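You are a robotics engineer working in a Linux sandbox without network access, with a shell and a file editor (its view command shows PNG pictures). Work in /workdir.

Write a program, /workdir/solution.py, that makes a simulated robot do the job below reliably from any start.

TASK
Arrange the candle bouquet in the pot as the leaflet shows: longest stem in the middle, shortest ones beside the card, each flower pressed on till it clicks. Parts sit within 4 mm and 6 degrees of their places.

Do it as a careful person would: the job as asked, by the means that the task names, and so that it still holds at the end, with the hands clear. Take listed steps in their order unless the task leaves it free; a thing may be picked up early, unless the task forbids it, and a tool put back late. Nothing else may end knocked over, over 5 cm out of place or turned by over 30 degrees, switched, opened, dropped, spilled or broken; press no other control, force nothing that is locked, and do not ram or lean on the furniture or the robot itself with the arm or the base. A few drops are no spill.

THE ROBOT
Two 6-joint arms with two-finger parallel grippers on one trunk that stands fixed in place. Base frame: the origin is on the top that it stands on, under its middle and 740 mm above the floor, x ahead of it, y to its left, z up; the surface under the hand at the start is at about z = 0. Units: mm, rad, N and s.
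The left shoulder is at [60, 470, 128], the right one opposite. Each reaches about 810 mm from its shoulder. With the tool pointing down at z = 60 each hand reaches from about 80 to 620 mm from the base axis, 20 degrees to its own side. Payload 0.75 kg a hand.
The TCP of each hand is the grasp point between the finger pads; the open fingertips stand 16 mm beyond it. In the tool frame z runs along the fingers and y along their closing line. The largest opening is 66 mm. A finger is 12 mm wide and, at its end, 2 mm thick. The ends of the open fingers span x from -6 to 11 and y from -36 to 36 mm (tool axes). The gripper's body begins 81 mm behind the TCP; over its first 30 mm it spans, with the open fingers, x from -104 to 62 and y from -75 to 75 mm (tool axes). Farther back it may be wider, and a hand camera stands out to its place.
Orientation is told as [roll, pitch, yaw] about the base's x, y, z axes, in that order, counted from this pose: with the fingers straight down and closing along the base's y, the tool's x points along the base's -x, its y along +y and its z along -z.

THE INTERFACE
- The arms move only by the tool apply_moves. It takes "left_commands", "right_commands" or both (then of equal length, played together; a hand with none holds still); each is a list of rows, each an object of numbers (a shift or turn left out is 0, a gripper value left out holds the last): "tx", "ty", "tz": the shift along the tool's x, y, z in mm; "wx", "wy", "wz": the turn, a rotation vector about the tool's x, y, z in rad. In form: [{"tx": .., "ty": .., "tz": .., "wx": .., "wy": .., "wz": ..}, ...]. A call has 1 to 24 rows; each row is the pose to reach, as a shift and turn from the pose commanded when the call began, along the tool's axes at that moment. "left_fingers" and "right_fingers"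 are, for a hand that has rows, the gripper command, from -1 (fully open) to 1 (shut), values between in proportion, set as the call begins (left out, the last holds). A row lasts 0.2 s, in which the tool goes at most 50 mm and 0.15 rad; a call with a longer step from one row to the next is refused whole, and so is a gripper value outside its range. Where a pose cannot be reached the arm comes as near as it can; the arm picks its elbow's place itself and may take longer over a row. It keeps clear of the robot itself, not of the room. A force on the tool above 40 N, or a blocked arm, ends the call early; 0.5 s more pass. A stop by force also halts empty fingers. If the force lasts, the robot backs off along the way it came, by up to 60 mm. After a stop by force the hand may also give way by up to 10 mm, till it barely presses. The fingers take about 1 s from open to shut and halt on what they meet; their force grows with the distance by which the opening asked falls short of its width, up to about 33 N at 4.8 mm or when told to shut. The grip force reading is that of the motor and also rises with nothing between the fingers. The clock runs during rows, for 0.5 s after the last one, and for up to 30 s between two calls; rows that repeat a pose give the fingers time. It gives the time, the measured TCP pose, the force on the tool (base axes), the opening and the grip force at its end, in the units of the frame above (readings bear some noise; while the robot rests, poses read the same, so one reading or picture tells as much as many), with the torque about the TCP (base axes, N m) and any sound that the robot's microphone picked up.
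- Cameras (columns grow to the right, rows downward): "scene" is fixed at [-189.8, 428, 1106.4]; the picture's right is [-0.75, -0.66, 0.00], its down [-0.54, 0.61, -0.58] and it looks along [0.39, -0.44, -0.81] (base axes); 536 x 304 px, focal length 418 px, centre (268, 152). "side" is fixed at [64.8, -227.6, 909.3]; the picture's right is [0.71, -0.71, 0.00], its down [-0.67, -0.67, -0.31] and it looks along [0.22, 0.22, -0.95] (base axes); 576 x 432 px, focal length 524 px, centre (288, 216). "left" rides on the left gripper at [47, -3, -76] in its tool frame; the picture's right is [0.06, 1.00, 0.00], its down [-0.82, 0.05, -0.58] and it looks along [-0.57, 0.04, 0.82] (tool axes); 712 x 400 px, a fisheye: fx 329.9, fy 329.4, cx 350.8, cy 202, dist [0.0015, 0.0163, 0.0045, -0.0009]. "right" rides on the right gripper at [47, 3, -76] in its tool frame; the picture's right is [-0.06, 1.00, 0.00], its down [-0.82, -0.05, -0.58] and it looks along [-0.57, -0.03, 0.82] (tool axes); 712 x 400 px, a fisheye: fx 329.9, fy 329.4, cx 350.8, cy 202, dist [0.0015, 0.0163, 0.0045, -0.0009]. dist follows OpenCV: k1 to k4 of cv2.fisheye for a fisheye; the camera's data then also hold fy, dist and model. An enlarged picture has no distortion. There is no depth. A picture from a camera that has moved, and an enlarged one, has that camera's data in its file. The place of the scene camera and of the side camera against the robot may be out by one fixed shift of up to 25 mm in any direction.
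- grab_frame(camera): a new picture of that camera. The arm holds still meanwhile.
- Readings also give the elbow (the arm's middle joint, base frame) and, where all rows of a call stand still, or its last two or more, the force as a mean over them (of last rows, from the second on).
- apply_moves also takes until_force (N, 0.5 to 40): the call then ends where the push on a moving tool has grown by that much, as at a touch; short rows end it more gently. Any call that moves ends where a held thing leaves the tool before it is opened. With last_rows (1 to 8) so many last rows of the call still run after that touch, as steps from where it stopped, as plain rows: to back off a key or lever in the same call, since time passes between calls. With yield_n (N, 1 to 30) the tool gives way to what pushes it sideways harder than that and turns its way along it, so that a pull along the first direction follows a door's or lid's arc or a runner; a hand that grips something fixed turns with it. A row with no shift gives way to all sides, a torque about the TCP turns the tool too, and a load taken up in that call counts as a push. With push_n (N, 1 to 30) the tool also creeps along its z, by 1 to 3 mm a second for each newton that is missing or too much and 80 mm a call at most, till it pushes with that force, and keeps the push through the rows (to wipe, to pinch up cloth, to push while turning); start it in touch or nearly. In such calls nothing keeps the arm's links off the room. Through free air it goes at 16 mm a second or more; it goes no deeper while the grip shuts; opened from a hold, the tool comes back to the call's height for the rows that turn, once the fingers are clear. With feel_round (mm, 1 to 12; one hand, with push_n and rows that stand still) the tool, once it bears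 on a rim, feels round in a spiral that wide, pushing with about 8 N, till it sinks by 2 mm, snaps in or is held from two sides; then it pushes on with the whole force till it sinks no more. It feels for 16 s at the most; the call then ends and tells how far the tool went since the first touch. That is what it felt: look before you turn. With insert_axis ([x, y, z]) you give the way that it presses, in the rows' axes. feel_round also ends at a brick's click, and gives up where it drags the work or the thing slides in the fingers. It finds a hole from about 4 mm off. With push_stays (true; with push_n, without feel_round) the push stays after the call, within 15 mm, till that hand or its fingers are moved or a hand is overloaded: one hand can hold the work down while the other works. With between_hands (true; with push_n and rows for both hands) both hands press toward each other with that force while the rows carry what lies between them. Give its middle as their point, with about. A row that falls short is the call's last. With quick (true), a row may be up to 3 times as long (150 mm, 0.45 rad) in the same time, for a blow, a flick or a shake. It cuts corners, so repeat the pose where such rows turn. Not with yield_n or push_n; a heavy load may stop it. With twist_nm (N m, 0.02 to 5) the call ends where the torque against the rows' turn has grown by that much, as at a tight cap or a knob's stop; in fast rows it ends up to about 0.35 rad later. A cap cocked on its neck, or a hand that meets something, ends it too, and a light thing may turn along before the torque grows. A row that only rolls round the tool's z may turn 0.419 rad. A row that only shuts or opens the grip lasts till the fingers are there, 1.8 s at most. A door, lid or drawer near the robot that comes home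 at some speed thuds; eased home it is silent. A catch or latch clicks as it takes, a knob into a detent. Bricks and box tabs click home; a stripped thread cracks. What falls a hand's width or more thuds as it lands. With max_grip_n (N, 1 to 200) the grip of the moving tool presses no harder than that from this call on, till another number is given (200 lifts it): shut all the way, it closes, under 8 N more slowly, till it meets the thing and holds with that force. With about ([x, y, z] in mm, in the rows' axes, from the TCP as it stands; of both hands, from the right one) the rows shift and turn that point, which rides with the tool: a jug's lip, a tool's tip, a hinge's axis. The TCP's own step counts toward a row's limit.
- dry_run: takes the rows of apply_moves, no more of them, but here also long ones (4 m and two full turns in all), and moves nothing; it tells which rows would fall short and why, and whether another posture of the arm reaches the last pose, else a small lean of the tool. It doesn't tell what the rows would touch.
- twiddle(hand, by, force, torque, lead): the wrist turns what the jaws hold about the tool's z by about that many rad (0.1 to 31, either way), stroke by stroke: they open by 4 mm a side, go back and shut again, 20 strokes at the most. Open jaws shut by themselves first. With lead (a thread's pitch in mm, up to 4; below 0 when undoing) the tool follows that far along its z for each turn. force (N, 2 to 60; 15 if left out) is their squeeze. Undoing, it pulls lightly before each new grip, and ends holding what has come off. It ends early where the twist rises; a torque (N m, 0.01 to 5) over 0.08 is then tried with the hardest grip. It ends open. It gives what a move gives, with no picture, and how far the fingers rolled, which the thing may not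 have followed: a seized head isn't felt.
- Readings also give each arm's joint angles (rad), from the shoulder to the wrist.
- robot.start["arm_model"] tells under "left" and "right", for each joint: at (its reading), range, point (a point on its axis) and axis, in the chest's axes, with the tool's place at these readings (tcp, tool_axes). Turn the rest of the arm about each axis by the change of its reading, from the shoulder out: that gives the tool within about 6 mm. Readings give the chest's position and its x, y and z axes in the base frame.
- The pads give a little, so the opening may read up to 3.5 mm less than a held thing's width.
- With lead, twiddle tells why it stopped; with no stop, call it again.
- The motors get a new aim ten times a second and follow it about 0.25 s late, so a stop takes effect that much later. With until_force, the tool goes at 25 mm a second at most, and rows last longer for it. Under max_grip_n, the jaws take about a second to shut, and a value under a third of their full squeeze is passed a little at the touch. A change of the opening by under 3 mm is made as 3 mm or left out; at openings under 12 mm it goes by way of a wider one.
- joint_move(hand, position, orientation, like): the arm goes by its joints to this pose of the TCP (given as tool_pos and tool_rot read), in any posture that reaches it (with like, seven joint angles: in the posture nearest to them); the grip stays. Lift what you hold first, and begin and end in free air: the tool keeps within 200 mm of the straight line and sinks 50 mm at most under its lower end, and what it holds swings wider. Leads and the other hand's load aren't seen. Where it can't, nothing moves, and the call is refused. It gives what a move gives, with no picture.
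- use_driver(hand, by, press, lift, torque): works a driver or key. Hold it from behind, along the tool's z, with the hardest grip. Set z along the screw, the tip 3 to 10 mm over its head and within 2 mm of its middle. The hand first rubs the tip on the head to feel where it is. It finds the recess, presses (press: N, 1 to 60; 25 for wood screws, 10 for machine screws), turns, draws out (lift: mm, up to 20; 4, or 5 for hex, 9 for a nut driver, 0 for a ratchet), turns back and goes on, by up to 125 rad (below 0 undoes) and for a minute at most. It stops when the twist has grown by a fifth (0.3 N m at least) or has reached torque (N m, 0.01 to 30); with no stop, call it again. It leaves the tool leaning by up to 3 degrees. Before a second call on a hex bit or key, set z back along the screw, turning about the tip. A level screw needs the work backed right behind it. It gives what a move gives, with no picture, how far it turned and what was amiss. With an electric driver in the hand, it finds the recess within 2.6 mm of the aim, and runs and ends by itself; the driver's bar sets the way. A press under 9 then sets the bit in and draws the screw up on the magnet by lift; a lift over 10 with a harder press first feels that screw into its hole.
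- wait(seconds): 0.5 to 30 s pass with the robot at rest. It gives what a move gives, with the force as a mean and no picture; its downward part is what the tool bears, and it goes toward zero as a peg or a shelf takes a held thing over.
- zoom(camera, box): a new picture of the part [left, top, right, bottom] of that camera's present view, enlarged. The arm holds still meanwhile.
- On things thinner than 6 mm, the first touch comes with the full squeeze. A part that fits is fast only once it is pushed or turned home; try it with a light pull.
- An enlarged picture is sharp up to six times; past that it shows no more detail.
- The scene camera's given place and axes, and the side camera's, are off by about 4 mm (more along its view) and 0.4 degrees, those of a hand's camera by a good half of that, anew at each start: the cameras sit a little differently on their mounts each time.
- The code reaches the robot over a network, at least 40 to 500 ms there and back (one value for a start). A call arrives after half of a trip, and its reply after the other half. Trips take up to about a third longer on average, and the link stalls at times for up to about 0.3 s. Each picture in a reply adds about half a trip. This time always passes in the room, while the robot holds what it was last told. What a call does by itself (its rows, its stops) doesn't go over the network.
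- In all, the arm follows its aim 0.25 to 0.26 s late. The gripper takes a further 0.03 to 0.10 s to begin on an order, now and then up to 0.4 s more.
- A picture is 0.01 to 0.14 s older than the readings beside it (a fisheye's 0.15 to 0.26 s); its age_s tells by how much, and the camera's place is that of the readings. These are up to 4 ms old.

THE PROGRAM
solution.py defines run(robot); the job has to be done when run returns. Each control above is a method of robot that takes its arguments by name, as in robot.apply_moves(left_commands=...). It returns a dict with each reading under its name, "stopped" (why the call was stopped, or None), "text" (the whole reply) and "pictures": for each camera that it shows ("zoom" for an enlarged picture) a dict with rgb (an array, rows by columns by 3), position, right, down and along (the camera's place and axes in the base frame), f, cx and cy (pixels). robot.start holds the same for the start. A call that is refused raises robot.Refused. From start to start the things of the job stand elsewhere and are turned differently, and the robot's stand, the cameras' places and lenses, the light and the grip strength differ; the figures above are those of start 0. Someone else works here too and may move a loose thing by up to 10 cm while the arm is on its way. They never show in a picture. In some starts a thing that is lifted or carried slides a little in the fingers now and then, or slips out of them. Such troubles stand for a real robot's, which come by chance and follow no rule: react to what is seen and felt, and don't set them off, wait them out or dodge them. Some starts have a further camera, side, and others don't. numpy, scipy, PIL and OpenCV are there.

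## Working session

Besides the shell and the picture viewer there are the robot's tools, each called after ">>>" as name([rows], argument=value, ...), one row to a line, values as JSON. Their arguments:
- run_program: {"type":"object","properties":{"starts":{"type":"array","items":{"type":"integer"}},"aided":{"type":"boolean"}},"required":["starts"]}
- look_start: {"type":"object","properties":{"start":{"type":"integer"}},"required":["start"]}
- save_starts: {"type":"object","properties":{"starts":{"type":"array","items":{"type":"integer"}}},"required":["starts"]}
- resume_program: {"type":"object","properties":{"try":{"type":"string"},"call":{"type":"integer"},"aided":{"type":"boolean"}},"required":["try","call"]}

Start 0 reads:
time_s: 0.0
left_tool_pos: [311.2, 167.6, 291.5]
left_tool_rot: [0.01, 0.009, -0.005]
left_force: [0.6, -0.7, 0.8]
left_ft_torque: [0.04, -0.02, 0.01]
left_finger_gap: 65.9
left_gripper_force: 0.1
left_joint angles: [0.878, 0.157, 0.0, 1.155, 0.0, 1.843, 0.873]
left_elbow: [127.9, 389.0, 415.0]
right_tool_pos: [336.3, -105.7, 240.9]
right_tool_rot: [-0.014, 0.009, 0.005]
right_force: [0.2, 0.5, 0.1]
right_ft_torque: [0.02, -0.01, -0.02]
right_finger_gap: 65.9
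right_gripper_force: 0.1
right_joint angles: [0.923, 0.377, 0.0, 1.009, -0.002, 1.773, 0.916]
right_elbow: [160.0, -338.1, 384.9]
chest position: [-0.1, 0.1, 128.1]
chest axes: [[1.0, -0.0002, 0.0], [0.0002, 1.0, 0.0], [0.0, 0.0, 1.0]]
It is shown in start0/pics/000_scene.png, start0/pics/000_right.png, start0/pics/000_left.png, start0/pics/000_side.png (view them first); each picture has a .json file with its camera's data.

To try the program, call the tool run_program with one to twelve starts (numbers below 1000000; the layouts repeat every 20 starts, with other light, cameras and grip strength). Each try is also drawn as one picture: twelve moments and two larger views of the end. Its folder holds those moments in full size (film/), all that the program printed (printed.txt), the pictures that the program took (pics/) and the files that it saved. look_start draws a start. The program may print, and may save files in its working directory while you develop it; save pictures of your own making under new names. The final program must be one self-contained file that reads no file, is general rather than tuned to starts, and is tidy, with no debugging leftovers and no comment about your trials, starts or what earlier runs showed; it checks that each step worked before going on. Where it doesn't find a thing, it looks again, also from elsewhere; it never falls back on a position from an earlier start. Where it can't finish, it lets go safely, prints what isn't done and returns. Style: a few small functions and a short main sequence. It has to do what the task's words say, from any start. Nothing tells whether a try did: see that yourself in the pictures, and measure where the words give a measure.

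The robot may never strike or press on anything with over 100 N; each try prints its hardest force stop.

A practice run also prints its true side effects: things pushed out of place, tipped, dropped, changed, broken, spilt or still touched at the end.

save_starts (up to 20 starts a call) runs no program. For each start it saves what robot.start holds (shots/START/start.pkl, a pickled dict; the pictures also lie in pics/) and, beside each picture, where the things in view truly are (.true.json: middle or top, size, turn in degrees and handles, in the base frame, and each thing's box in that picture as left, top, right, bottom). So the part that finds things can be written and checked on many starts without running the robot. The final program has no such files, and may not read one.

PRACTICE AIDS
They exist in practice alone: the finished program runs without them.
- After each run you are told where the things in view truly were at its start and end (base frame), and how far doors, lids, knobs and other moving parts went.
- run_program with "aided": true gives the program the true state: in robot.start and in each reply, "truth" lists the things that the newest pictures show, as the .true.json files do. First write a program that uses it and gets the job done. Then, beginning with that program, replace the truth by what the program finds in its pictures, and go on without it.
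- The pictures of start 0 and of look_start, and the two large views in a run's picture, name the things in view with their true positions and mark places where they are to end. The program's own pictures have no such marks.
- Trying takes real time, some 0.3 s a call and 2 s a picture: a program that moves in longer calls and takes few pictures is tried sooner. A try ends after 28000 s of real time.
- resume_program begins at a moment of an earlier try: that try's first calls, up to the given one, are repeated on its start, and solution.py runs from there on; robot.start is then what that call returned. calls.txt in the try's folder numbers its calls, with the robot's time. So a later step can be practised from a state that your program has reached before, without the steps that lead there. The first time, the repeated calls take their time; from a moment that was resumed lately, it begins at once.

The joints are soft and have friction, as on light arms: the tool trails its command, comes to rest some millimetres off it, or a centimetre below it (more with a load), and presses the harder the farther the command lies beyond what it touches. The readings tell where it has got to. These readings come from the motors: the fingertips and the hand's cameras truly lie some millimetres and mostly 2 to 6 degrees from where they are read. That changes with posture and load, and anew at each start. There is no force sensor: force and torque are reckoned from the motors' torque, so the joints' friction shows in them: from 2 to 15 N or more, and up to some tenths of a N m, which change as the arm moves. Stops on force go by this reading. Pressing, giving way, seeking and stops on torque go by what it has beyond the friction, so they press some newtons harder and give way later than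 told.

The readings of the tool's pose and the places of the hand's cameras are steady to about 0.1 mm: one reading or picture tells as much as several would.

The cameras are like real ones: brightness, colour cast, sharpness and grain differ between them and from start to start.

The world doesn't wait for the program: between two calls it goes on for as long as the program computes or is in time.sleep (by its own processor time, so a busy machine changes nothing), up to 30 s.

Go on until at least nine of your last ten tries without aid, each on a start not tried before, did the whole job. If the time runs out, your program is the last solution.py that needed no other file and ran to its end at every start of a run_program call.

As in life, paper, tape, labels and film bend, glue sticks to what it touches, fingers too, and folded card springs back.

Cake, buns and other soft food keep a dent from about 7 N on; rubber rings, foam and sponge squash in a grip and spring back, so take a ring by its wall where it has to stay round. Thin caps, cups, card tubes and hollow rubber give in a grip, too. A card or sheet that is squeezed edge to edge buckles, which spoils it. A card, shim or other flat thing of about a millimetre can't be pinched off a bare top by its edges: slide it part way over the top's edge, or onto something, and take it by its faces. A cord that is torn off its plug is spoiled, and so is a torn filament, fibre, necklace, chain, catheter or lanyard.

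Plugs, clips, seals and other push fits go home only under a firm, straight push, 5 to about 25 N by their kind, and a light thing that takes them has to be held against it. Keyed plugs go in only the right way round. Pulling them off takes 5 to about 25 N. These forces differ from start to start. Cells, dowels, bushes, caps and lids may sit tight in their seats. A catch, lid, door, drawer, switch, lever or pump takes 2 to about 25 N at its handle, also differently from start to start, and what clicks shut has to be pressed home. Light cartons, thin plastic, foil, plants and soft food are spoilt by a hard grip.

```bash
cd /workdir; ls -laR . | head -50; cat start0/pics/*.json; nproc; free -g; python3 --version; pip list 2>/dev/null
```

```text
.:
total 16
drwxr-xr-x  4 agent agent 4096 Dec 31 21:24 .
drwxr-xr-x 22 root  root  4096 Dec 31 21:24 ..
drwxr-xr-x  2 agent agent 4096 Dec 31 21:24 pics
drwxr-xr-x  3 agent agent 4096 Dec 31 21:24 start0

./pics:
total 8
drwxr-xr-x 2 agent agent 4096 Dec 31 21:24 .
drwxr-xr-x 4 agent agent 4096 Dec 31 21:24 ..

./start0:
total 12
drwxr-xr-x 3 agent agent 4096 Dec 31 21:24 .
drwxr-xr-x 4 agent agent 4096 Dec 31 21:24 ..
drwxr-xr-x 2 agent agent 4096 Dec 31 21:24 pics

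./start0/pics:
total 1384
drwxr-xr-x 2 agent agent   4096 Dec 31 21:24 .
drwxr-xr-x 3 agent agent   4096 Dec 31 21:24 ..
-rw-r--r-- 1 agent agent    269 Jan  1  1970 000_left.json
-rw-r--r-- 1 agent agent 362168 Jan  1  1970 000_left.png
-rw-r--r-- 1 agent agent    274 Jan  1  1970 000_right.json
-rw-r--r-- 1 agent agent 387165 Jan  1  1970 000_right.png
-rw-r--r-- 1 agent agent    198 Jan  1  1970 000_scene.json
-rw-r--r-- 1 agent agent 265067 Jan  1  1970 000_scene.png
-rw-r--r-- 1 agent agent    195 Jan  1  1970 000_side.json
-rw-r--r-- 1 agent agent 371261 Jan  1  1970 000_side.png
{"position": [265.4, 164.4, 367.8], "right": [-0.0553, 0.9984, 0.0125], "down": [0.8219, 0.0384, 0.5683], "along": [0.5669, 0.0416, -0.8227], "f": 329.9, "cx": 350.8, "cy": 202.0, "fy": 329.4, "dist": [0.0015, 0.0163, 0.0045, -0.0009], "model": "fisheye", "age_s": 0.2}{"position": [290.7, -103.4, 316.8], "right": [0.0551, 0.9984, -0.0135], "down": [0.8216, -0.0377, 0.5687], "along": [0.5673, -0.0425, -0.8224], "f": 329.9, "cx": 350.8, "cy": 202.0, "fy": 329.4, "dist": [0.0015, 0.0163, 0.0045, -0.0009], "model": "fisheye", "age_s": 0.203}{"position": [-189.8, 428.0, 1106.4], "right": [-0.7481, -0.6636, 0.0], "down": [-0.5396, 0.6084, -0.5819], "along": [0.3861, -0.4353, -0.8132], "f": 417.6, "cx": 268.0, "cy": 152.0, "age_s": 0.039}{"position": [64.8, -227.6, 909.3], "right": [0.7071, -0.7071, 0.0], "down": [-0.6733, -0.6734, -0.3054], "along": [0.2159, 0.2159, -0.9522], "f": 524.0, "cx": 288.0, "cy": 216.0, "age_s": 0.039}2
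               total        used        free      shared  buff/cache   available
Mem:               3           0           3           0           0           3
Swap:              0           0           0
Python 3.13.15
```

View /workdir/start0/pics/000_scene.png

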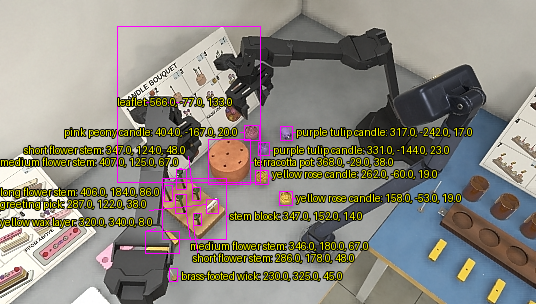

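View /workdir/start0/pics/000_side.png

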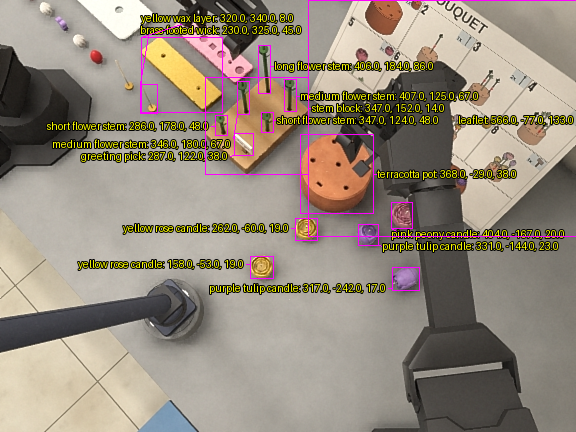

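View /workdir/start0/pics/000_left.png

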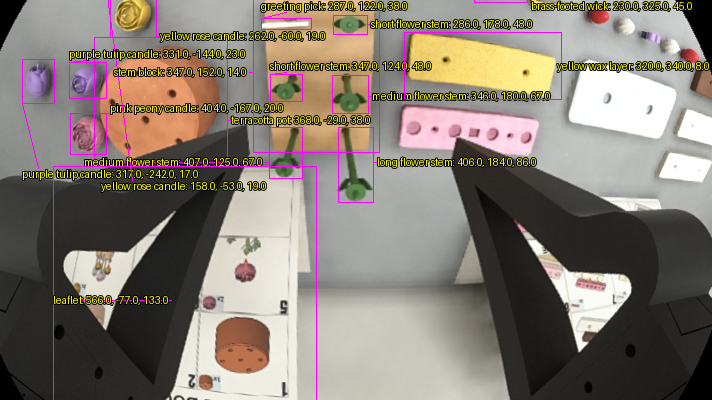

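View /workdir/start0/pics/000_right.png

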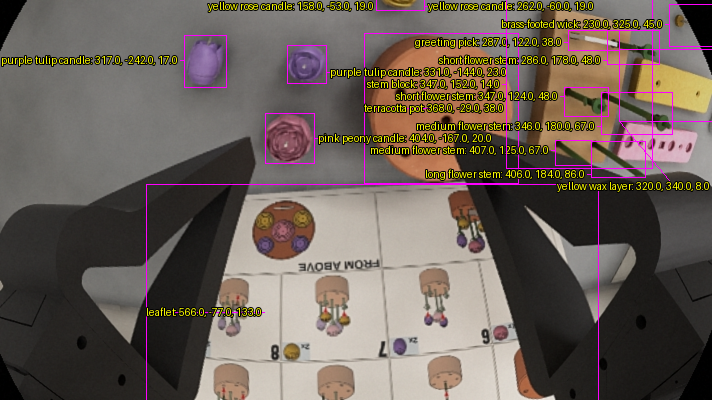

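>>> save_starts(starts=[0,1,2,3,4,5,6,7,8,9,10,11,12,13,14,15,16,17,18,19])

```text
shots/0: start.pkl, pics/000_scene.true.json, pics/000_right.true.json, pics/000_left.true.json, pics/000_side.true.json
shots/1: start.pkl, pics/000_scene.true.json, pics/000_right.true.json, pics/000_left.true.json, pics/000_side.true.json
shots/2: start.pkl, pics/000_scene.true.json, pics/000_right.true.json, pics/000_left.true.json, pics/000_side.true.json
shots/3: start.pkl, pics/000_scene.true.json, pics/000_right.true.json, pics/000_left.true.json, pics/000_side.true.json
shots/4: start.pkl, pics/000_scene.true.json, pics/000_right.true.json, pics/000_left.true.json, pics/000_side.true.json
shots/5: start.pkl, pics/000_scene.true.json, pics/000_right.true.json, pics/000_left.true.json, pics/000_side.true.json
shots/6: start.pkl, pics/000_scene.true.json, pics/000_right.true.json, pics/000_left.true.json, pics/000_side.true.json
shots/7: start.pkl, pics/000_scene.true.json, pics/000_right.true.json, pics/000_left.true.json, pics/000_side.true.json
shots/8: start.pkl, pics/000_scene.true.json, pics/000_right.true.json, pics/000_left.true.json, pics/000_side.true.json
shots/9: start.pkl, pics/000_scene.true.json, pics/000_right.true.json, pics/000_left.true.json, pics/000_side.true.json
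shots/10: start.pkl, pics/000_scene.true.json, pics/000_right.true.json, pics/000_left.true.json, pics/000_side.true.json
shots/11: start.pkl, pics/000_scene.true.json, pics/000_right.true.json, pics/000_left.true.json, pics/000_side.true.json
shots/12: start.pkl, pics/000_scene.true.json, pics/000_right.true.json, pics/000_left.true.json, pics/000_side.true.json
shots/13: start.pkl, pics/000_scene.true.json, pics/000_right.true.json, pics/000_left.true.json, pics/000_side.true.json
shots/14: start.pkl, pics/000_scene.true.json, pics/000_right.true.json, pics/000_left.true.json, pics/000_side.true.json
shots/15: start.pkl, pics/000_scene.true.json, pics/000_right.true.json, pics/000_left.true.json, pics/000_side.true.json
shots/16: start.pkl, pics/000_scene.true.json, pics/000_right.true.json, pics/000_left.true.json, pics/000_side.true.json
shots/17: start.pkl, pics/000_scene.true.json, pics/000_right.true.json, pics/000_left.true.json, pics/000_side.true.json
shots/18: start.pkl, pics/000_scene.true.json, pics/000_right.true.json, pics/000_left.true.json, pics/000_side.true.json
shots/19: start.pkl, pics/000_scene.true.json, pics/000_right.true.json, pics/000_left.true.json, pics/000_side.true.json
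```

```bash
cd /workdir; ls -R shots | head -40; cat shots/0/pics/*scene.true.json 2>/dev/null || find shots/0 -type f; python3 -c "
import numpy, scipy, cv2, PIL; print(numpy.__version__, scipy.__version__, cv2.__version__, PIL.__version__)
import matplotlib; print(matplotlib.__version__)"
```

```text
shots:
0
1
10
11
12
13
14
15
16
17
18
19
2
3
4
5
6
7
8
9

shots/0:
pics
start.pkl

shots/0/pics:
000_left.json
000_left.png
000_left.true.json
000_right.json
000_right.png
000_right.true.json
000_scene.json
000_scene.png
000_scene.true.json
000_side.json
000_side.png
000_side.true.json

{"time_s": 0.0, "things": [{"name": "terracotta pot", "centre": [368.0, -29.0, 38.0], "size": [124.0, 124.0, 75.0], "yaw": -88.0, "tilt": 0, "foot_top_z": [0.0, 75.0], "box": [208, 139, 250, 184]}, {"name": "long flower stem", "centre": [406.0, 184.0, 86.0], "size": [29.0, 16.0, 160.0], "yaw": -89.0, "tilt": 2, "foot_top_z": [6.0, 166.0], "box": [164, 185, 172, 201]}, {"name": "medium flower stem", "centre": [407.0, 125.0, 67.0], "size": [29.0, 16.0, 122.0], "yaw": -89.0, "tilt": 0, "foot_top_z": [6.0, 128.0], "box": [176, 169, 186, 189]}, {"name": "medium flower stem", "centre": [346.0, 180.0, 67.0], "size": [29.0, 16.0, 122.0], "yaw": -89.0, "tilt": 0, "foot_top_z": [6.0, 128.0], "box": [175, 194, 186, 213]}, {"name": "short flower stem", "centre": [347.0, 124.0, 48.0], "size": [29.0, 16.0, 84.0], "yaw": -89.0, "tilt": 0, "foot_top_z": [6.0, 91.0], "box": [192, 187, 200, 200]}, {"name": "short flower stem", "centre": [286.0, 178.0, 48.0], "size": [29.0, 16.0, 84.0], "yaw": -89.0, "tilt": 0, "foot_top_z": [6.0, 91.0], "box": [193, 213, 201, 225]}, {"name": "greeting pick", "centre": [287.0, 122.0, 38.0], "size": [42.0, 4.0, 64.0], "yaw": -89.0, "tilt": 0, "foot_top_z": [6.0, 70.0], "box":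 [206, 199, 218, 213]}, {"name": "pink peony candle", "centre": [404.0, -167.0, 20.0], "size": [46.0, 46.0, 39.0], "yaw": 164.0, "tilt": 0, "foot_top_z": [0.0, 39.0], "box": [244, 125, 259, 140]}, {"name": "purple tulip candle", "centre": [331.0, -144.0, 23.0], "size": [34.0, 34.0, 45.0], "yaw": -78.0, "tilt": 0, "foot_top_z": [0.0, 45.0], "box": [258, 142, 269, 155]}, {"name": "purple tulip candle", "centre": [317.0, -242.0, 17.0], "size": [34.0, 34.0, 45.0], "yaw": -21.0, "tilt": 90, "foot_top_z": [0.0, 34.0], "box": [280, 126, 292, 140]}, {"name": "yellow rose candle", "centre": [262.0, -60.0, 19.0], "size": [38.0, 38.0, 37.0], "yaw": -150.0, "tilt": 0, "foot_top_z": [0.0, 37.0], "box": [255, 170, 268, 184]}, {"name": "yellow rose candle", "centre": [158.0, -53.0, 19.0], "size": [38.0, 38.0, 37.0], "yaw": 8.0, "tilt": 0, "foot_top_z": [0.0, 37.0], "box": [279, 191, 292, 205]}, {"name": "leaflet", "centre": [566.0, -77.0, 133.0], "size": [420.0, 193.0, 265.0], "yaw": -88.0, "tilt": 0, "foot_top_z": [0.0, 265.0], "box": [117, 26, 260, 182]}, {"name": "stem block", "centre": [347.0, 152.0, 14.0], "size": [110.0, 170.0, 28.0], "yaw": -89.0, "tilt": 0, "foot_top_z": [0.0, 28.0], "box": [162, 178, 226, 239]}, {"name": "brass-footed wick", "centre": [230.0, 325.0, 45.0], "size": [16.0, 16.0, 90.0], "yaw": -90.0, "tilt": 0, "foot_top_z": [0.0, 90.0], "box": [169, 268, 177, 281]}, {"name": "yellow wax layer", "centre": [320.0, 340.0, 8.0], "size": [186.0, 52.0, 16.0], "yaw": -90.0, "tilt": 0, "foot_top_z": [0.0, 16.0], "box": [145, 231, 179, 253]}]}2.3.5 1.16.1 4.12.0 12.3.0Traceback (most recent call last):
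  File "<string>", line 3, in <module>
    import matplotlib; print(matplotlib.__version__)
    ^^^^^^^^^^^^^^^^^
ModuleNotFoundError: No module named 'matplotlib'
```

```bash
cd /workdir; cat > /tmp/a.py <<'E'
import json,glob,pickle,numpy as np
for s in range(20):
    th={}
    for f in glob.glob(f'shots/{s}/pics/*.true.json'):
        for t in json.load(open(f))['things']:
            th[(t['name'],tuple(t['centre']))]=t
    print('---',s, [f.split('_')[1] for f in glob.glob(f'shots/{s}/pics/*.png')])
    for k,t in sorted(th.items()):
        print('  ',t['name'],[int(x) for x in t['centre']],[int(x) for x in t['size']],t['yaw'],t['tilt'],{k:v for k,v in t.items() if k not in('name','centre','size','yaw','tilt','box','foot_top_z')})
d=pickle.load(open('shots/0/start.pkl','rb'))
for k,v in d.items():
    if k!='pictures': print(k,v)
for k,v in d['pictures'].items(): print(k,{a:b for a,b in v.items() if a!='rgb'})
E
python3 /tmp/a.py > /tmp/a.txt; head -90 /tmp/a.txt; tail -60 /tmp/a.txt
```

```text
--- 0 ['scene.png', 'left.png', 'right.png', 'side.png']
   brass-footed wick [230, 325, 45] [16, 16, 90] -90.0 0 {}
   greeting pick [287, 122, 38] [42, 4, 64] -89.0 0 {}
   leaflet [566, -77, 133] [420, 193, 265] -88.0 0 {}
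   long flower stem [406, 184, 86] [29, 16, 160] -89.0 2 {}
   medium flower stem [346, 180, 67] [29, 16, 122] -89.0 0 {}
   medium flower stem [407, 125, 67] [29, 16, 122] -89.0 0 {}
   pink peony candle [404, -167, 20] [46, 46, 39] 164.0 0 {}
   purple tulip candle [317, -242, 17] [34, 34, 45] -21.0 90 {}
   purple tulip candle [331, -144, 23] [34, 34, 45] -78.0 0 {}
   short flower stem [286, 178, 48] [29, 16, 84] -89.0 0 {}
   short flower stem [347, 124, 48] [29, 16, 84] -89.0 0 {}
   stem block [347, 152, 14] [110, 170, 28] -89.0 0 {}
   terracotta pot [368, -29, 38] [124, 124, 75] -88.0 0 {}
   yellow rose candle [158, -53, 19] [38, 38, 37] 8.0 0 {}
   yellow rose candle [262, -60, 19] [38, 38, 37] -150.0 0 {}
   yellow wax layer [320, 340, 8] [186, 52, 16] -90.0 0 {}
--- 1 ['scene.png', 'left.png', 'right.png', 'side.png']
   brass-footed wick [280, 375, 45] [16, 16, 90] -90.0 0 {}
   greeting pick [181, 171, 38] [42, 4, 64] -107.0 0 {}
   long flower stem [313, 191, 86] [29, 16, 160] -107.0 2 {}
   medium flower stem [255, 206, 67] [29, 16, 122] -107.0 0 {}
   medium flower stem [296, 135, 67] [29, 16, 122] -107.0 0 {}
   pink peony candle [464, -58, 20] [46, 46, 39] 18.0 0 {}
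   pink wax layer [455, 390, 7] [186, 52, 14] -90.0 0 {}
   purple tulip candle [336, -150, 17] [34, 34, 45] -34.0 90 {}
   purple tulip candle [402, -134, 17] [34, 34, 45] 75.0 90 {}
   short flower stem [198, 224, 48] [29, 16, 84] -107.0 0 {}
   short flower stem [239, 153, 48] [29, 16, 84] -107.0 0 {}
   stem block [247, 179, 14] [110, 170, 28] -107.0 0 {}
   terracotta pot [315, -18, 38] [124, 124, 75] -176.0 0 {}
   yellow rose candle [152, -79, 19] [38, 38, 37] 161.0 0 {}
   yellow rose candle [287, -253, 19] [38, 38, 37] 110.0 0 {}
   yellow wax layer [370, 390, 8] [186, 52, 16] -90.0 0 {}
--- 2 ['scene.png', 'left.png', 'right.png', 'side.png']
   brass-footed wick [280, 375, 45] [16, 16, 90] -90.0 0 {}
   greeting pick [276, 164, 38] [42, 4, 64] -86.0 0 {}
   long flower stem [392, 231, 86] [29, 16, 160] -86.0 2 {}
   medium flower stem [332, 225, 67] [29, 16, 122] -86.0 0 {}
   medium flower stem [396, 173, 67] [29, 16, 122] -86.0 0 {}
   pink peony candle [433, -97, 20] [46, 46, 39] -68.0 0 {}
   pink wax layer [455, 390, 7] [186, 52, 14] -90.0 0 {}
   purple tulip candle [321, -122, 17] [34, 34, 45] -49.0 90 {}
   purple tulip candle [359, -191, 17] [34, 34, 45] 172.0 90 {}
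   short flower stem [272, 220, 48] [29, 16, 84] -86.0 0 {}
   short flower stem [336, 169, 48] [29, 16, 84] -86.0 0 {}
   stem block [334, 197, 14] [110, 170, 28] -86.0 0 {}
   terracotta pot [368, 17, 38] [124, 124, 75] -88.0 0 {}
   yellow rose candle [172, -59, 19] [38, 38, 37] 50.0 0 {}
   yellow rose candle [324, -257, 19] [38, 38, 37] 22.0 0 {}
   yellow wax layer [370, 390, 8] [186, 52, 16] -90.0 0 {}
--- 3 ['scene.png', 'left.png', 'right.png', 'side.png']
   brass-footed wick [230, 325, 45] [16, 16, 90] -90.0 0 {}
   greeting pick [197, 98, 38] [42, 4, 64] -69.0 0 {}
   leaflet [602, -126, 133] [420, 193, 265] -90.0 0 {}
   long flower stem [288, 196, 86] [29, 16, 160] -69.0 2 {}
   medium flower stem [233, 172, 67] [29, 16, 122] -69.0 0 {}
   medium flower stem [309, 142, 67] [29, 16, 122] -69.0 0 {}
   pink peony candle [359, -159, 20] [46, 46, 39] -134.0 0 {}
   purple tulip candle [227, -81, 17] [34, 34, 45] 168.0 90 {}
   purple tulip candle [261, -229, 17] [34, 34, 45] 69.0 90 {}
   short flower stem [177, 150, 48] [29, 16, 84] -69.0 0 {}
   short flower stem [253, 120, 48] [29, 16, 84] -69.0 0 {}
   stem block [243, 146, 14] [110, 170, 28] -69.0 0 {}
   terracotta pot [355, -20, 38] [124, 124, 75] -87.0 0 {}
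   yellow rose candle [71, -99, 19] [38, 38, 37] -24.0 0 {}
   yellow rose candle [157, -96, 19] [38, 38, 37] -111.0 0 {}
   yellow wax layer [320, 340, 8] [186, 52, 16] -90.0 0 {}
--- 4 ['scene.png', 'left.png', 'right.png', 'side.png']
   brass-footed wick [230, 375, 45] [16, 16, 90] -90.0 0 {}
   greeting pick [215, 158, 38] [42, 4, 64] -85.0 0 {}
   long flower stem [329, 227, 86] [29, 16, 160] -85.0 2 {}
   medium flower stem [270, 219, 67] [29, 16, 122] -85.0 0 {}
   medium flower stem [334, 169, 67] [29, 16, 122] -85.0 0 {}
   pink peony candle [363, -189, 20] [46, 46, 39] -78.0 0 {}
   pink wax layer [405, 390, 7] [186, 52, 14] -90.0 0 {}
   purple tulip candle [230, 17, 17] [34, 34, 45] 158.0 90 {}
   purple tulip candle [302, -117, 17] [34, 34, 45] -98.0 90 {}
   short flower stem [210, 213, 48] [29, 16, 84] -85.0 0 {}
   short flower stem [275, 163, 48] [29, 16, 84] -85.0 0 {}
   stem block [272, 191, 14] [110, 170, 28] -85.0 0 {}
   terracotta pot [393, 26, 38] [124, 124, 75] -2.0 0 {}
   yellow rose candle [40, -100, 19] [38, 38, 37] 99.0 0 {}
   yellow rose candle [224, -137, 19] [38, 38, 37] 164.0 0 {}
   yellow wax layer [320, 390, 8] [186, 52, 16] -90.0 0 {}
--- 5 ['scene.png', 'left.png', 'right.png', 'side.png']
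   brass-footed wick [280, 375, 45] [16, 16, 90] -90.0 0 {}
   greeting pick [264, 182, 38] [42, 4, 64] -105.0 0 {}
   leaflet [644, 20, 133] [420, 193, 265] -90.0 0 {}
   long flower stem [395, 209, 86] [29, 16, 160] -105.0 2 {}
   brass-footed wick [230, 325, 45] [16, 16, 90] -90.0 0 {}
   greeting pick [330, 102, 38] [42, 4, 64] -80.0 0 {}
   long flower stem [438, 181, 86] [29, 16, 160] -80.0 2 {}
   medium flower stem [379, 168, 67] [29, 16, 122] -80.0 0 {}
   medium flower stem [448, 124, 67] [29, 16, 122] -80.0 0 {}
   pink peony candle [444, -76, 20] [46, 46, 39] 36.0 0 {}
   pink wax layer [405, 340, 7] [186, 52, 14] -90.0 0 {}
   purple tulip candle [273, -172, 23] [34, 34, 45] -129.0 0 {}
   purple tulip candle [421, -214, 17] [34, 34, 45] 127.0 90 {}
   short flower stem [320, 157, 48] [29, 16, 84] -80.0 0 {}
   short flower stem [389, 113, 48] [29, 16, 84] -80.0 0 {}
   stem block [384, 140, 14] [110, 170, 28] -80.0 0 {}
   terracotta pot [310, -22, 38] [124, 124, 75] -76.0 0 {}
   yellow rose candle [184, -129, 19] [38, 38, 37] 31.0 0 {}
   yellow rose candle [323, -270, 19] [38, 38, 37] -28.0 0 {}
   yellow wax layer [320, 340, 8] [186, 52, 16] -90.0 0 {}
stopped None
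text time_s: 0.0
left_tool_pos: [311.2, 167.6, 291.5]
left_tool_rot: [0.01, 0.009, -0.005]
left_force: [0.6, -0.7, 0.8]
left_ft_torque: [0.04, -0.02, 0.01]
left_finger_gap: 65.9
left_gripper_force: 0.1
left_joint angles: [0.878, 0.157, 0.0, 1.155, 0.0, 1.843, 0.873]
left_elbow: [127.9, 389.0, 415.0]
right_tool_pos: [336.3, -105.7, 240.9]
right_tool_rot: [-0.014, 0.009, 0.005]
right_force: [0.2, 0.5, 0.1]
right_ft_torque: [0.02, -0.01, -0.02]
right_finger_gap: 65.9
right_gripper_force: 0.1
right_joint angles: [0.923, 0.377, 0.0, 1.009, -0.002, 1.773, 0.916]
right_elbow: [160.0, -338.1, 384.9]
chest position: [-0.1, 0.1, 128.1]
chest axes: [[1.0, -0.0002, 0.0], [0.0002, 1.0, 0.0], [0.0, 0.0, 1.0]]
time_s 0.0
left_tool_pos [311.2, 167.6, 291.5]
left_tool_rot [0.01, 0.009, -0.005]
left_force [0.6, -0.7, 0.8]
left_ft_torque [0.04, -0.02, 0.01]
left_finger_gap 65.9
left_gripper_force 0.1
left_joint angles [0.878, 0.157, 0.0, 1.155, 0.0, 1.843, 0.873]
left_elbow [127.9, 389.0, 415.0]
right_tool_pos [336.3, -105.7, 240.9]
right_tool_rot [-0.014, 0.009, 0.005]
right_force [0.2, 0.5, 0.1]
right_ft_torque [0.02, -0.01, -0.02]
right_finger_gap 65.9
right_gripper_force 0.1
right_joint angles [0.923, 0.377, 0.0, 1.009, -0.002, 1.773, 0.916]
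right_elbow [160.0, -338.1, 384.9]
chest position [-0.1, 0.1, 128.1]
chest axes [[1.0, -0.0002, 0.0], [0.0002, 1.0, 0.0], [0.0, 0.0, 1.0]]
arm_model {'left': {'at': [0.87773, 0.15743, 0.0, 1.15593, 0.0, 1.84237, 0.87266], 'range': [[-3.05433, 3.05433], [-1.81514, 1.22173], [0.0, 0.0], [0.03491, 3.10669], [-3.05433, 3.05433], [-1.8326, 2.19911], [-3.05433, 3.05433]], 'point': [[60.0, 470.0, -48.0], [60.0, 470.0, 0.0], [60.0, 470.0, 0.0], [127.6, 388.6, 287.0], [251.2, 239.8, 337.9], [313.0, 165.4, 363.4], [312.1, 166.5, 258.6]], 'axis': [[0.0, 0.0, -1.0], [0.7693, 0.6389, 0.0], [0.0, 0.0, 0.0], [0.7693, 0.6389, 0.0], [-0.6179, 0.7439, -0.2546], [0.7693, 0.6389, 0.0], [0.009, -0.0108, 0.9999]], 'slides': [False, False, False, False, False, False, False], 'tcp': [311.3, 167.6, 163.6], 'tool_axes': [[-1.0, 0.0042, 0.0083], [0.0043, 0.9999, 0.0108], [-0.0082, 0.0108, -0.9999]]}, 'right': {'at': [0.92241, 0.37682, 0.0, 1.00793, -0.00157, 1.77308, 0.91647], 'range': [[-3.05433, 3.05433], [-1.81514, 1.22173], [0.0, 0.0], [0.03491, 3.10669], [-3.05433, 3.05433], [-1.8326, 2.19911], [-3.05433, 3.05433]], 'point': [[60.0, -470.0, -48.0], [60.0, -470.0, 0.0], [60.0, -470.0, 0.0], [160.1, -337.9, 257.1], [278.8, -181.2, 294.1], [338.1, -102.9, 312.5], [337.2, -104.3, 207.8]], 'axis': [[0.0, 0.0, 1.0], [-0.7971, 0.6038, 0.0], [0.0, 0.0, 0.0], [-0.7971, 0.6038, 0.0], [0.5934, 0.7834, 0.1849], [-0.7969, 0.6041, -0.0015], [-0.0087, -0.014, -0.9999]], 'slides': [False, False, False, False, False, False, False], 'tcp': [336.5, -105.7, 112.8], 'tool_axes': [[-1.0, -0.0048, 0.008], [-0.0049, 0.9999, -0.0139], [-0.0079, -0.014, -0.9999]]}}
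scene {'position': array([-189.8,  428. , 1106.4]), 'right': array([-0.7481, -0.6636,  0.    ]), 'down': array([-0.5396,  0.6084, -0.5819]), 'along': array([ 0.3861, -0.4353, -0.8132]), 'f': 417.6, 'cx': 268.0, 'cy': 152.0, 'age_s': 0.039}
right {'position': array([ 290.7, -103.4,  316.8]), 'right': array([ 0.0551,  0.9984, -0.0135]), 'down': array([ 0.8216, -0.0377,  0.5687]), 'along': array([ 0.5673, -0.0425, -0.8224]), 'f': 329.9, 'cx': 350.8, 'cy': 202.0, 'fy': 329.4, 'dist': array([ 0.0015,  0.0163,  0.0045, -0.0009]), 'model': 'fisheye', 'age_s': 0.203}
left {'position': array([265.4, 164.4, 367.8]), 'right': array([-0.0553,  0.9984,  0.0125]), 'down': array([0.8219, 0.0384, 0.5683]), 'along': array([ 0.5669,  0.0416, -0.8227]), 'f': 329.9, 'cx': 350.8, 'cy': 202.0, 'fy': 329.4, 'dist': array([ 0.0015,  0.0163,  0.0045, -0.0009]), 'model': 'fisheye', 'age_s': 0.2}
side {'position': array([  64.8, -227.6,  909.3]), 'right': array([ 0.7071, -0.7071,  0.    ]), 'down': array([-0.6733, -0.6734, -0.3054]), 'along': array([ 0.2159,  0.2159, -0.9522]), 'f': 524.0, 'cx': 288.0, 'cy': 216.0, 'age_s': 0.039}
```

```bash
cd /workdir; cat > /tmp/a.py <<'E'
import json,glob,pickle,numpy as np
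for s in range(20):
    th={}
    for f in glob.glob(f'shots/{s}/pics/*.true.json'):
        for t in json.load(open(f))['things']:
            th[(t['name'],tuple(t['centre']))]=t
    d=pickle.load(open(f'shots/{s}/start.pkl','rb'))
    o=f"{s} side={'side' in d['pictures']} L{[int(x) for x in d['left_tool_pos']]} R{[int(x) for x in d['right_tool_pos']]} chest{d['chest position']}\n    "
    for k,t in sorted(th.items()):
        n=t['name']
        if any(w in n for w in ['peony','tulip','rose','block','pot','leaflet']):
            o+=f"{n.split()[1 if 'candle' in n else -1]}({int(t['centre'][0])},{int(t['centre'][1])},y{int(t['yaw'])}{',t%d'%t['tilt'] if t['tilt'] else ''}) "
    print(o)
E
python3 /tmp/a.py
cat > /tmp/m.py <<'E'
import cv2,numpy as np,glob
ims=[]
for s in range(20):
    im=cv2.imread(f'/workdir/shots/{s}/pics/000_scene.png'); print(im.shape,end=' ')
    im=cv2.resize(im,(480,272)); cv2.putText(im,str(s),(5,20),0,0.7,(0,0,255),2); ims.append(im)
cv2.imwrite('/tmp/m.png',np.vstack([np.hstack(ims[i*4:i*4+4]) for i in range(5)]))
E
python3 /tmp/m.py
```

```text
0 side=True L[311, 167, 291] R[336, -105, 240] chest[-0.1, 0.1, 128.1]
    leaflet(566,-77,y-88) peony(404,-167,y164) tulip(317,-242,y-21,t90) tulip(331,-144,y-78) block(347,152,y-89) pot(368,-29,y-88) rose(158,-53,y8) rose(262,-60,y-150) 
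1 side=True L[310, 169, 287] R[331, -119, 272] chest[0.1, 0.2, 127.9]
    peony(464,-58,y18) tulip(336,-150,y-34,t90) tulip(402,-134,y75,t90) block(247,179,y-107) pot(315,-18,y-176) rose(152,-79,y161) rose(287,-253,y110) 
2 side=True L[314, 162, 277] R[335, -111, 240] chest[-0.1, -0.1, 127.9]
    peony(433,-97,y-68) tulip(321,-122,y-49,t90) tulip(359,-191,y172,t90) block(334,197,y-86) pot(368,17,y-88) rose(172,-59,y50) rose(324,-257,y22) 
3 side=True L[326, 132, 275] R[335, -107, 240] chest[0.2, -0.1, 128.1]
    leaflet(602,-126,y-90) peony(359,-159,y-134) tulip(227,-81,y168,t90) tulip(261,-229,y69,t90) block(243,146,y-69) pot(355,-20,y-87) rose(71,-99,y-24) rose(157,-96,y-111) 
4 side=True L[383, 306, 242] R[346, -66, 241] chest[0.1, -0.1, 128.0]
    peony(363,-189,y-78) tulip(230,17,y158,t90) tulip(302,-117,y-98,t90) block(272,191,y-85) pot(393,26,y-2) rose(40,-100,y99) rose(224,-137,y164) 
5 side=True L[315, 158, 241] R[349, -54, 240] chest[0.1, -0.1, 127.8]
    leaflet(644,20,y-90) peony(475,-108,y104) tulip(295,-217,y3,t90) tulip(383,-79,y169,t90) block(329,195,y-105) pot(385,36,y-87) rose(160,-56,y-43) rose(391,-152,y-112) 
6 side=True L[298, 190, 278] R[340, -93, 240] chest[-0.2, -0.1, 127.9]
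    leaflet(588,-14,y-87) peony(430,-152,y-24) tulip(269,-164,y105,t90) tulip(353,-179,y106,t90) block(362,154,y-105) pot(297,-27,y-97) rose(93,-88,y84) rose(107,-148,y76) 
7 side=True L[316, 156, 241] R[315, -157, 241] chest[0.1, 0.0, 128.2]
    peony(387,-156,y-35) tulip(211,-109,y-81) tulip(373,-233,y80,t90) block(366,161,y-86) pot(345,-12,y-87) rose(147,-121,y-157) rose(175,-202,y121) 
8 side=True L[302, 289, 312] R[288, -23, 263] chest[-0.1, 0.1, 128.0]
    peony(376,-60,y25) tulip(273,-51,y-136,t90) tulip(321,-154,y93,t90) block(391,229,y-90) pot(278,66,y-99) rose(122,-108,y161) rose(153,53,y-28) 
9 side=True L[286, 208, 278] R[288, -11, 240] chest[-0.0, -0.1, 128.1]
    leaflet(587,100,y-90) peony(417,-71,y-109) tulip(259,-179,y17,t90) tulip(331,-77,y100,t90) block(360,254,y-77) pot(335,64,y-130) rose(61,-76,y-136) rose(173,69,y-81) 
10 side=True L[303, 180, 241] R[342, -84, 240] chest[0.0, -0.0, 128.0]
    leaflet(586,32,y-90) peony(427,-95,y-60) tulip(240,-149,y-68,t90) tulip(302,-107,y-89) block(335,199,y-81) pot(320,39,y-88) rose(159,-118,y-48) rose(227,-80,y-5) 
11 side=True L[339, 355, 298] R[284, -52, 282] chest[0.1, 0.0, 128.1]
    peony(412,-53,y66) tulip(238,-161,y-65,t90) tulip(320,-68,y-95) block(285,240,y-74) pot(307,71,y75) rose(124,-105,y95) rose(205,-59,y79) 
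12 side=True L[385, 336, 268] R[288, -15, 240] chest[-0.0, 0.0, 128.0]
    peony(311,-98,y-171) tulip(155,41,y-57,t90) tulip(291,-207,y164,t90) block(338,270,y-91) pot(338,74,y-95) rose(146,-119,y-84) rose(225,77,y-123) 
13 side=True L[348, 54, 240] R[350, -227, 242] chest[-0.0, -0.1, 128.0]
    leaflet(579,39,y-86) peony(402,-177,y-6) tulip(253,-222,y-81) tulip(410,-306,y-173,t90) block(309,70,y-81) pot(293,-82,y-85) rose(158,-261,y-160) rose(177,-148,y-179) 
14 side=True L[304, 180, 301] R[333, -115, 240] chest[-0.1, 0.0, 127.9]
    leaflet(595,-26,y-88) peony(409,-165,y-166) tulip(210,-76,y-13,t90) tulip(282,-156,y-154,t90) block(280,139,y-99) pot(328,-31,y-74) rose(140,-129,y138) rose(282,-286,y-3) 
15 side=True L[276, 83, 278] R[329, -125, 242] chest[0.0, 0.1, 128.2]
    leaflet(644,43,y-92) peony(480,-142,y143) tulip(354,-208,y162,t90) tulip(396,-118,y-116) block(243,46,y-84) pot(448,10,y97) rose(169,-232,y-75) rose(272,-152,y40) 
16 side=True L[316, 157, 282] R[272, -95, 287] chest[0.1, 0.1, 127.9]
    peony(425,-172,y-37) tulip(215,-35,y-109) tulip(306,-147,y130,t90) block(252,140,y-76) pot(379,-23,y-78) rose(108,-156,y-176) rose(214,-96,y-96) 
17 side=True L[306, 176, 242] R[343, -80, 240] chest[-0.1, -0.2, 128.1]
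    leaflet(641,13,y-89) peony(487,-42,y-152) tulip(219,-27,y-63) tulip(395,-209,y70,t90) block(368,187,y-84) pot(337,21,y-71) rose(270,-266,y-139) rose(300,-97,y-91) 
18 side=True L[324, 139, 242] R[343, -83, 241] chest[0.1, -0.1, 128.0]
    leaflet(623,85,y-94) peony(409,-107,y-70) tulip(332,-138,y-36,t90) tulip(394,-210,y-54,t90) block(412,161,y-90) pot(389,21,y-2) rose(236,-92,y-89) rose(309,-222,y16) 
19 side=True L[323, 141, 240] R[318, -151, 241] chest[0.4, 0.1, 127.9]
    peony(444,-76,y36) tulip(273,-172,y-129) tulip(421,-214,y127,t90) block(384,140,y-80) pot(310,-22,y-76) rose(184,-129,y31) rose(323,-270,y-28) 
(304, 536, 3) (304, 536, 3) (304, 536, 3) (304, 536, 3) (304, 536, 3) (304, 536, 3) (304, 536, 3) (304, 536, 3) (304, 536, 3) (304, 536, 3) (304, 536, 3) (304, 536, 3) (304, 536, 3) (304, 536, 3) (304, 536, 3) (304, 536, 3) (304, 536, 3) (304, 536, 3) (304, 536, 3) (304, 536, 3) 
```

View /tmp/m.png

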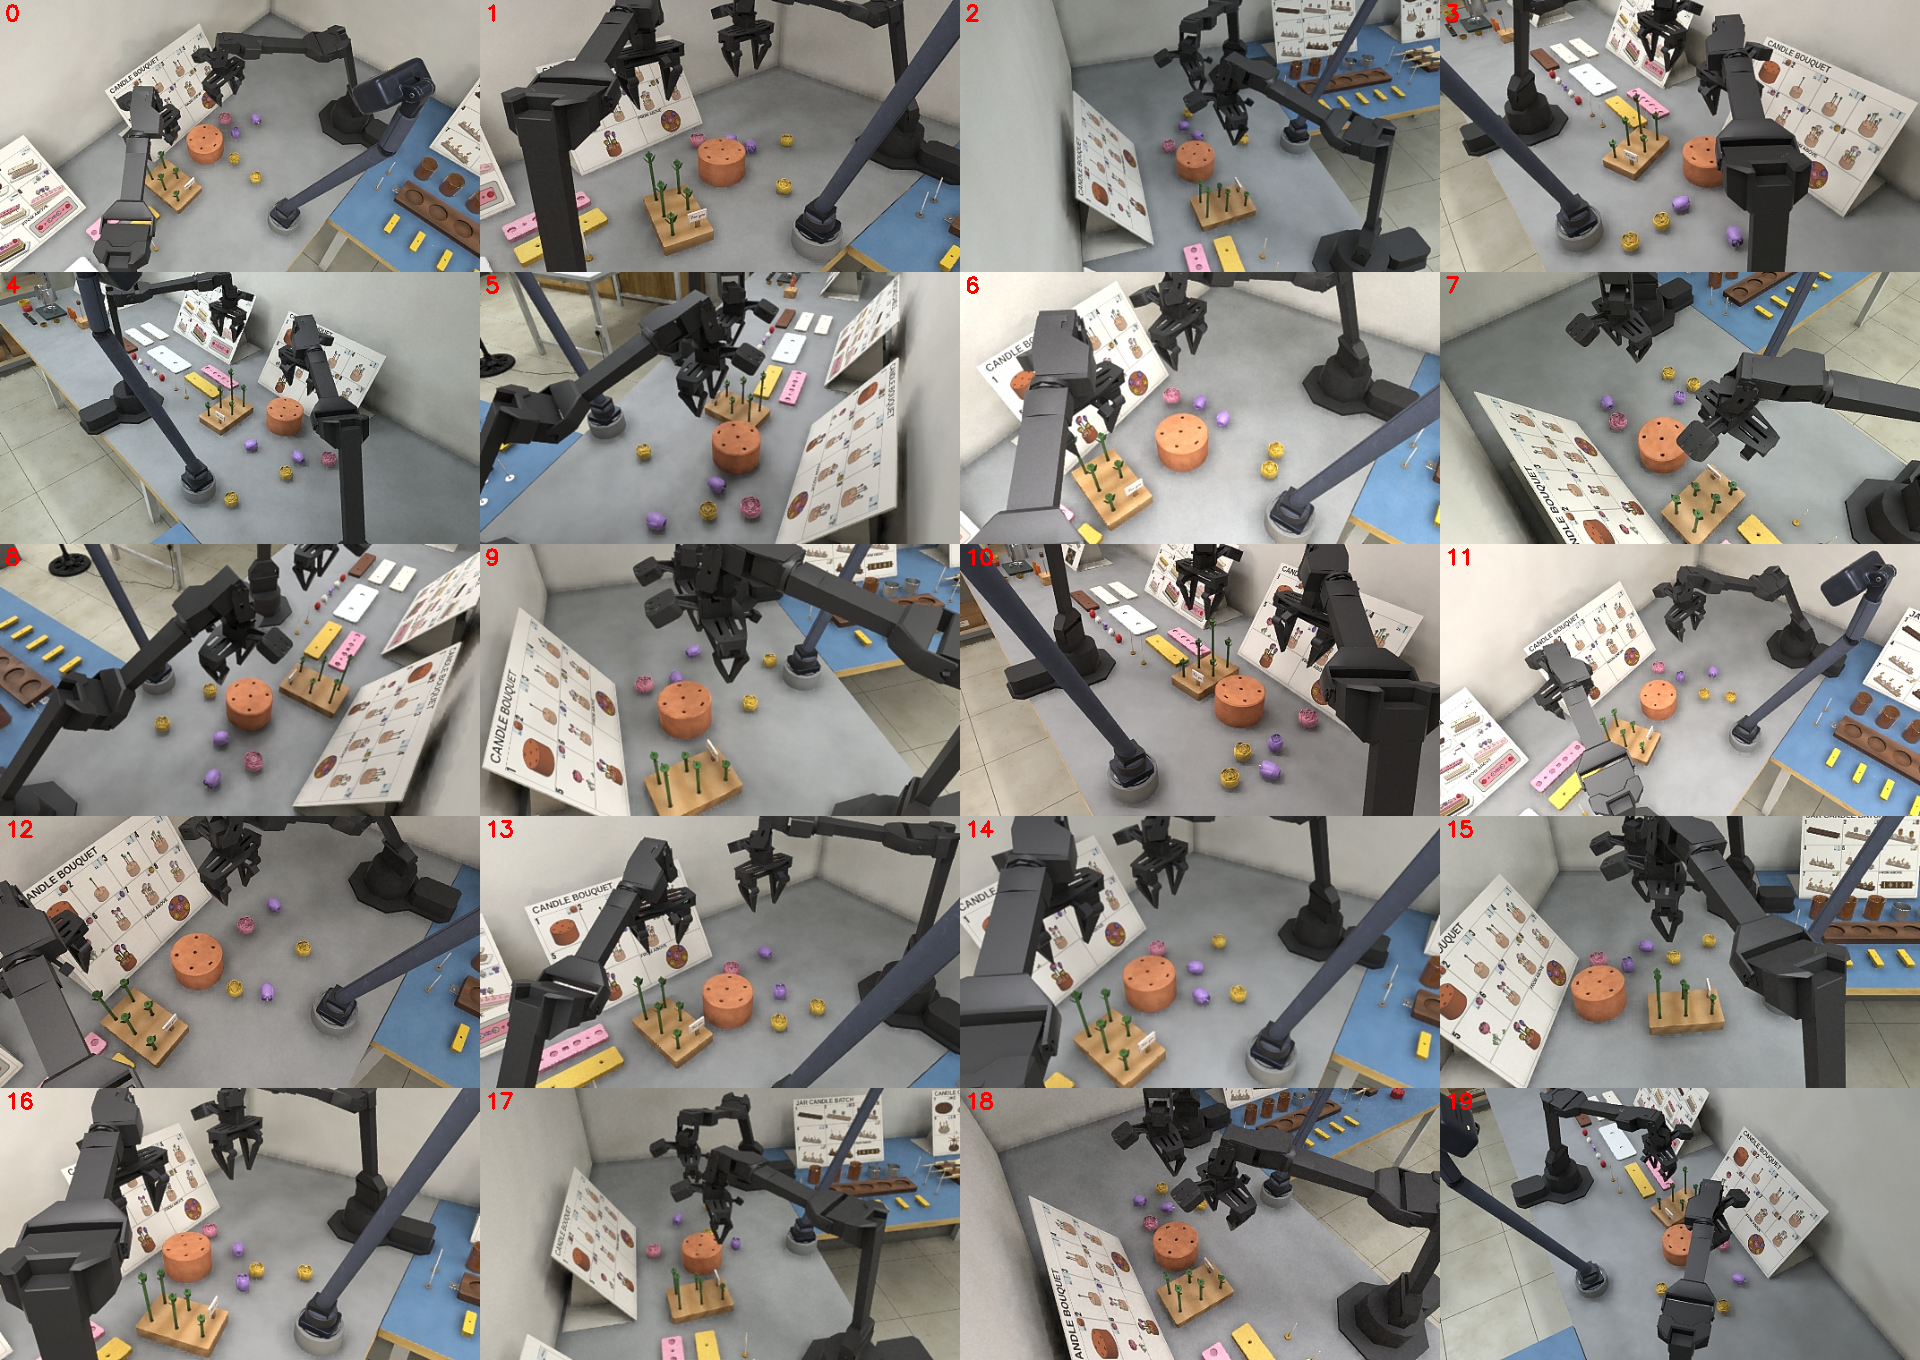

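```bash
cd /workdir; cat > solution.py <<'E'
import numpy as np, cv2
from scipy.spatial.transform import Rotation as Rot
R0=np.diag([-1.,1,-1])
def rot(rpy): return Rot.from_euler('xyz',rpy).as_matrix()@R0
def save(n,p): cv2.imwrite(n+'.png',p['rgb'][:,:,::-1])
def run(robot):
    print([m for m in dir(robot) if not m.startswith('_')])
    r=robot.apply_moves(right_commands=[{'tx':10*i,'ty':-30*i,'tz':-10*i} for i in range(1,8)],left_commands=[{'tx':10*i,'ty':20*i,'tz':-5*i} for i in range(1,8)])
    print(r['text']); print(r.keys()); print(r['pictures'].keys())
    r=robot.grab_frame(camera='side'); print(r['text']); print(r.keys())
    r=robot.grab_frame(camera='scene')
    r=robot.zoom(camera='scene',box=[310,30,536,250]); print(r['text']); print({k:(v if k!='rgb' else v.shape) for k,v in r['pictures']['zoom'].items()})
    r=robot.zoom(camera='scene',box=[160,80,360,220])
    r=robot.zoom(camera='side',box=[300,0,576,250])
    r=robot.zoom(camera='right',box=[300,0,600,200]); print(r['text']); print({k:(v if k!='rgb' else v.shape) for k,v in r['pictures']['zoom'].items()})
    r=robot.dry_run(right_commands=[{'tx':-400}]); print(r)
E
```

```text
(no output)
```

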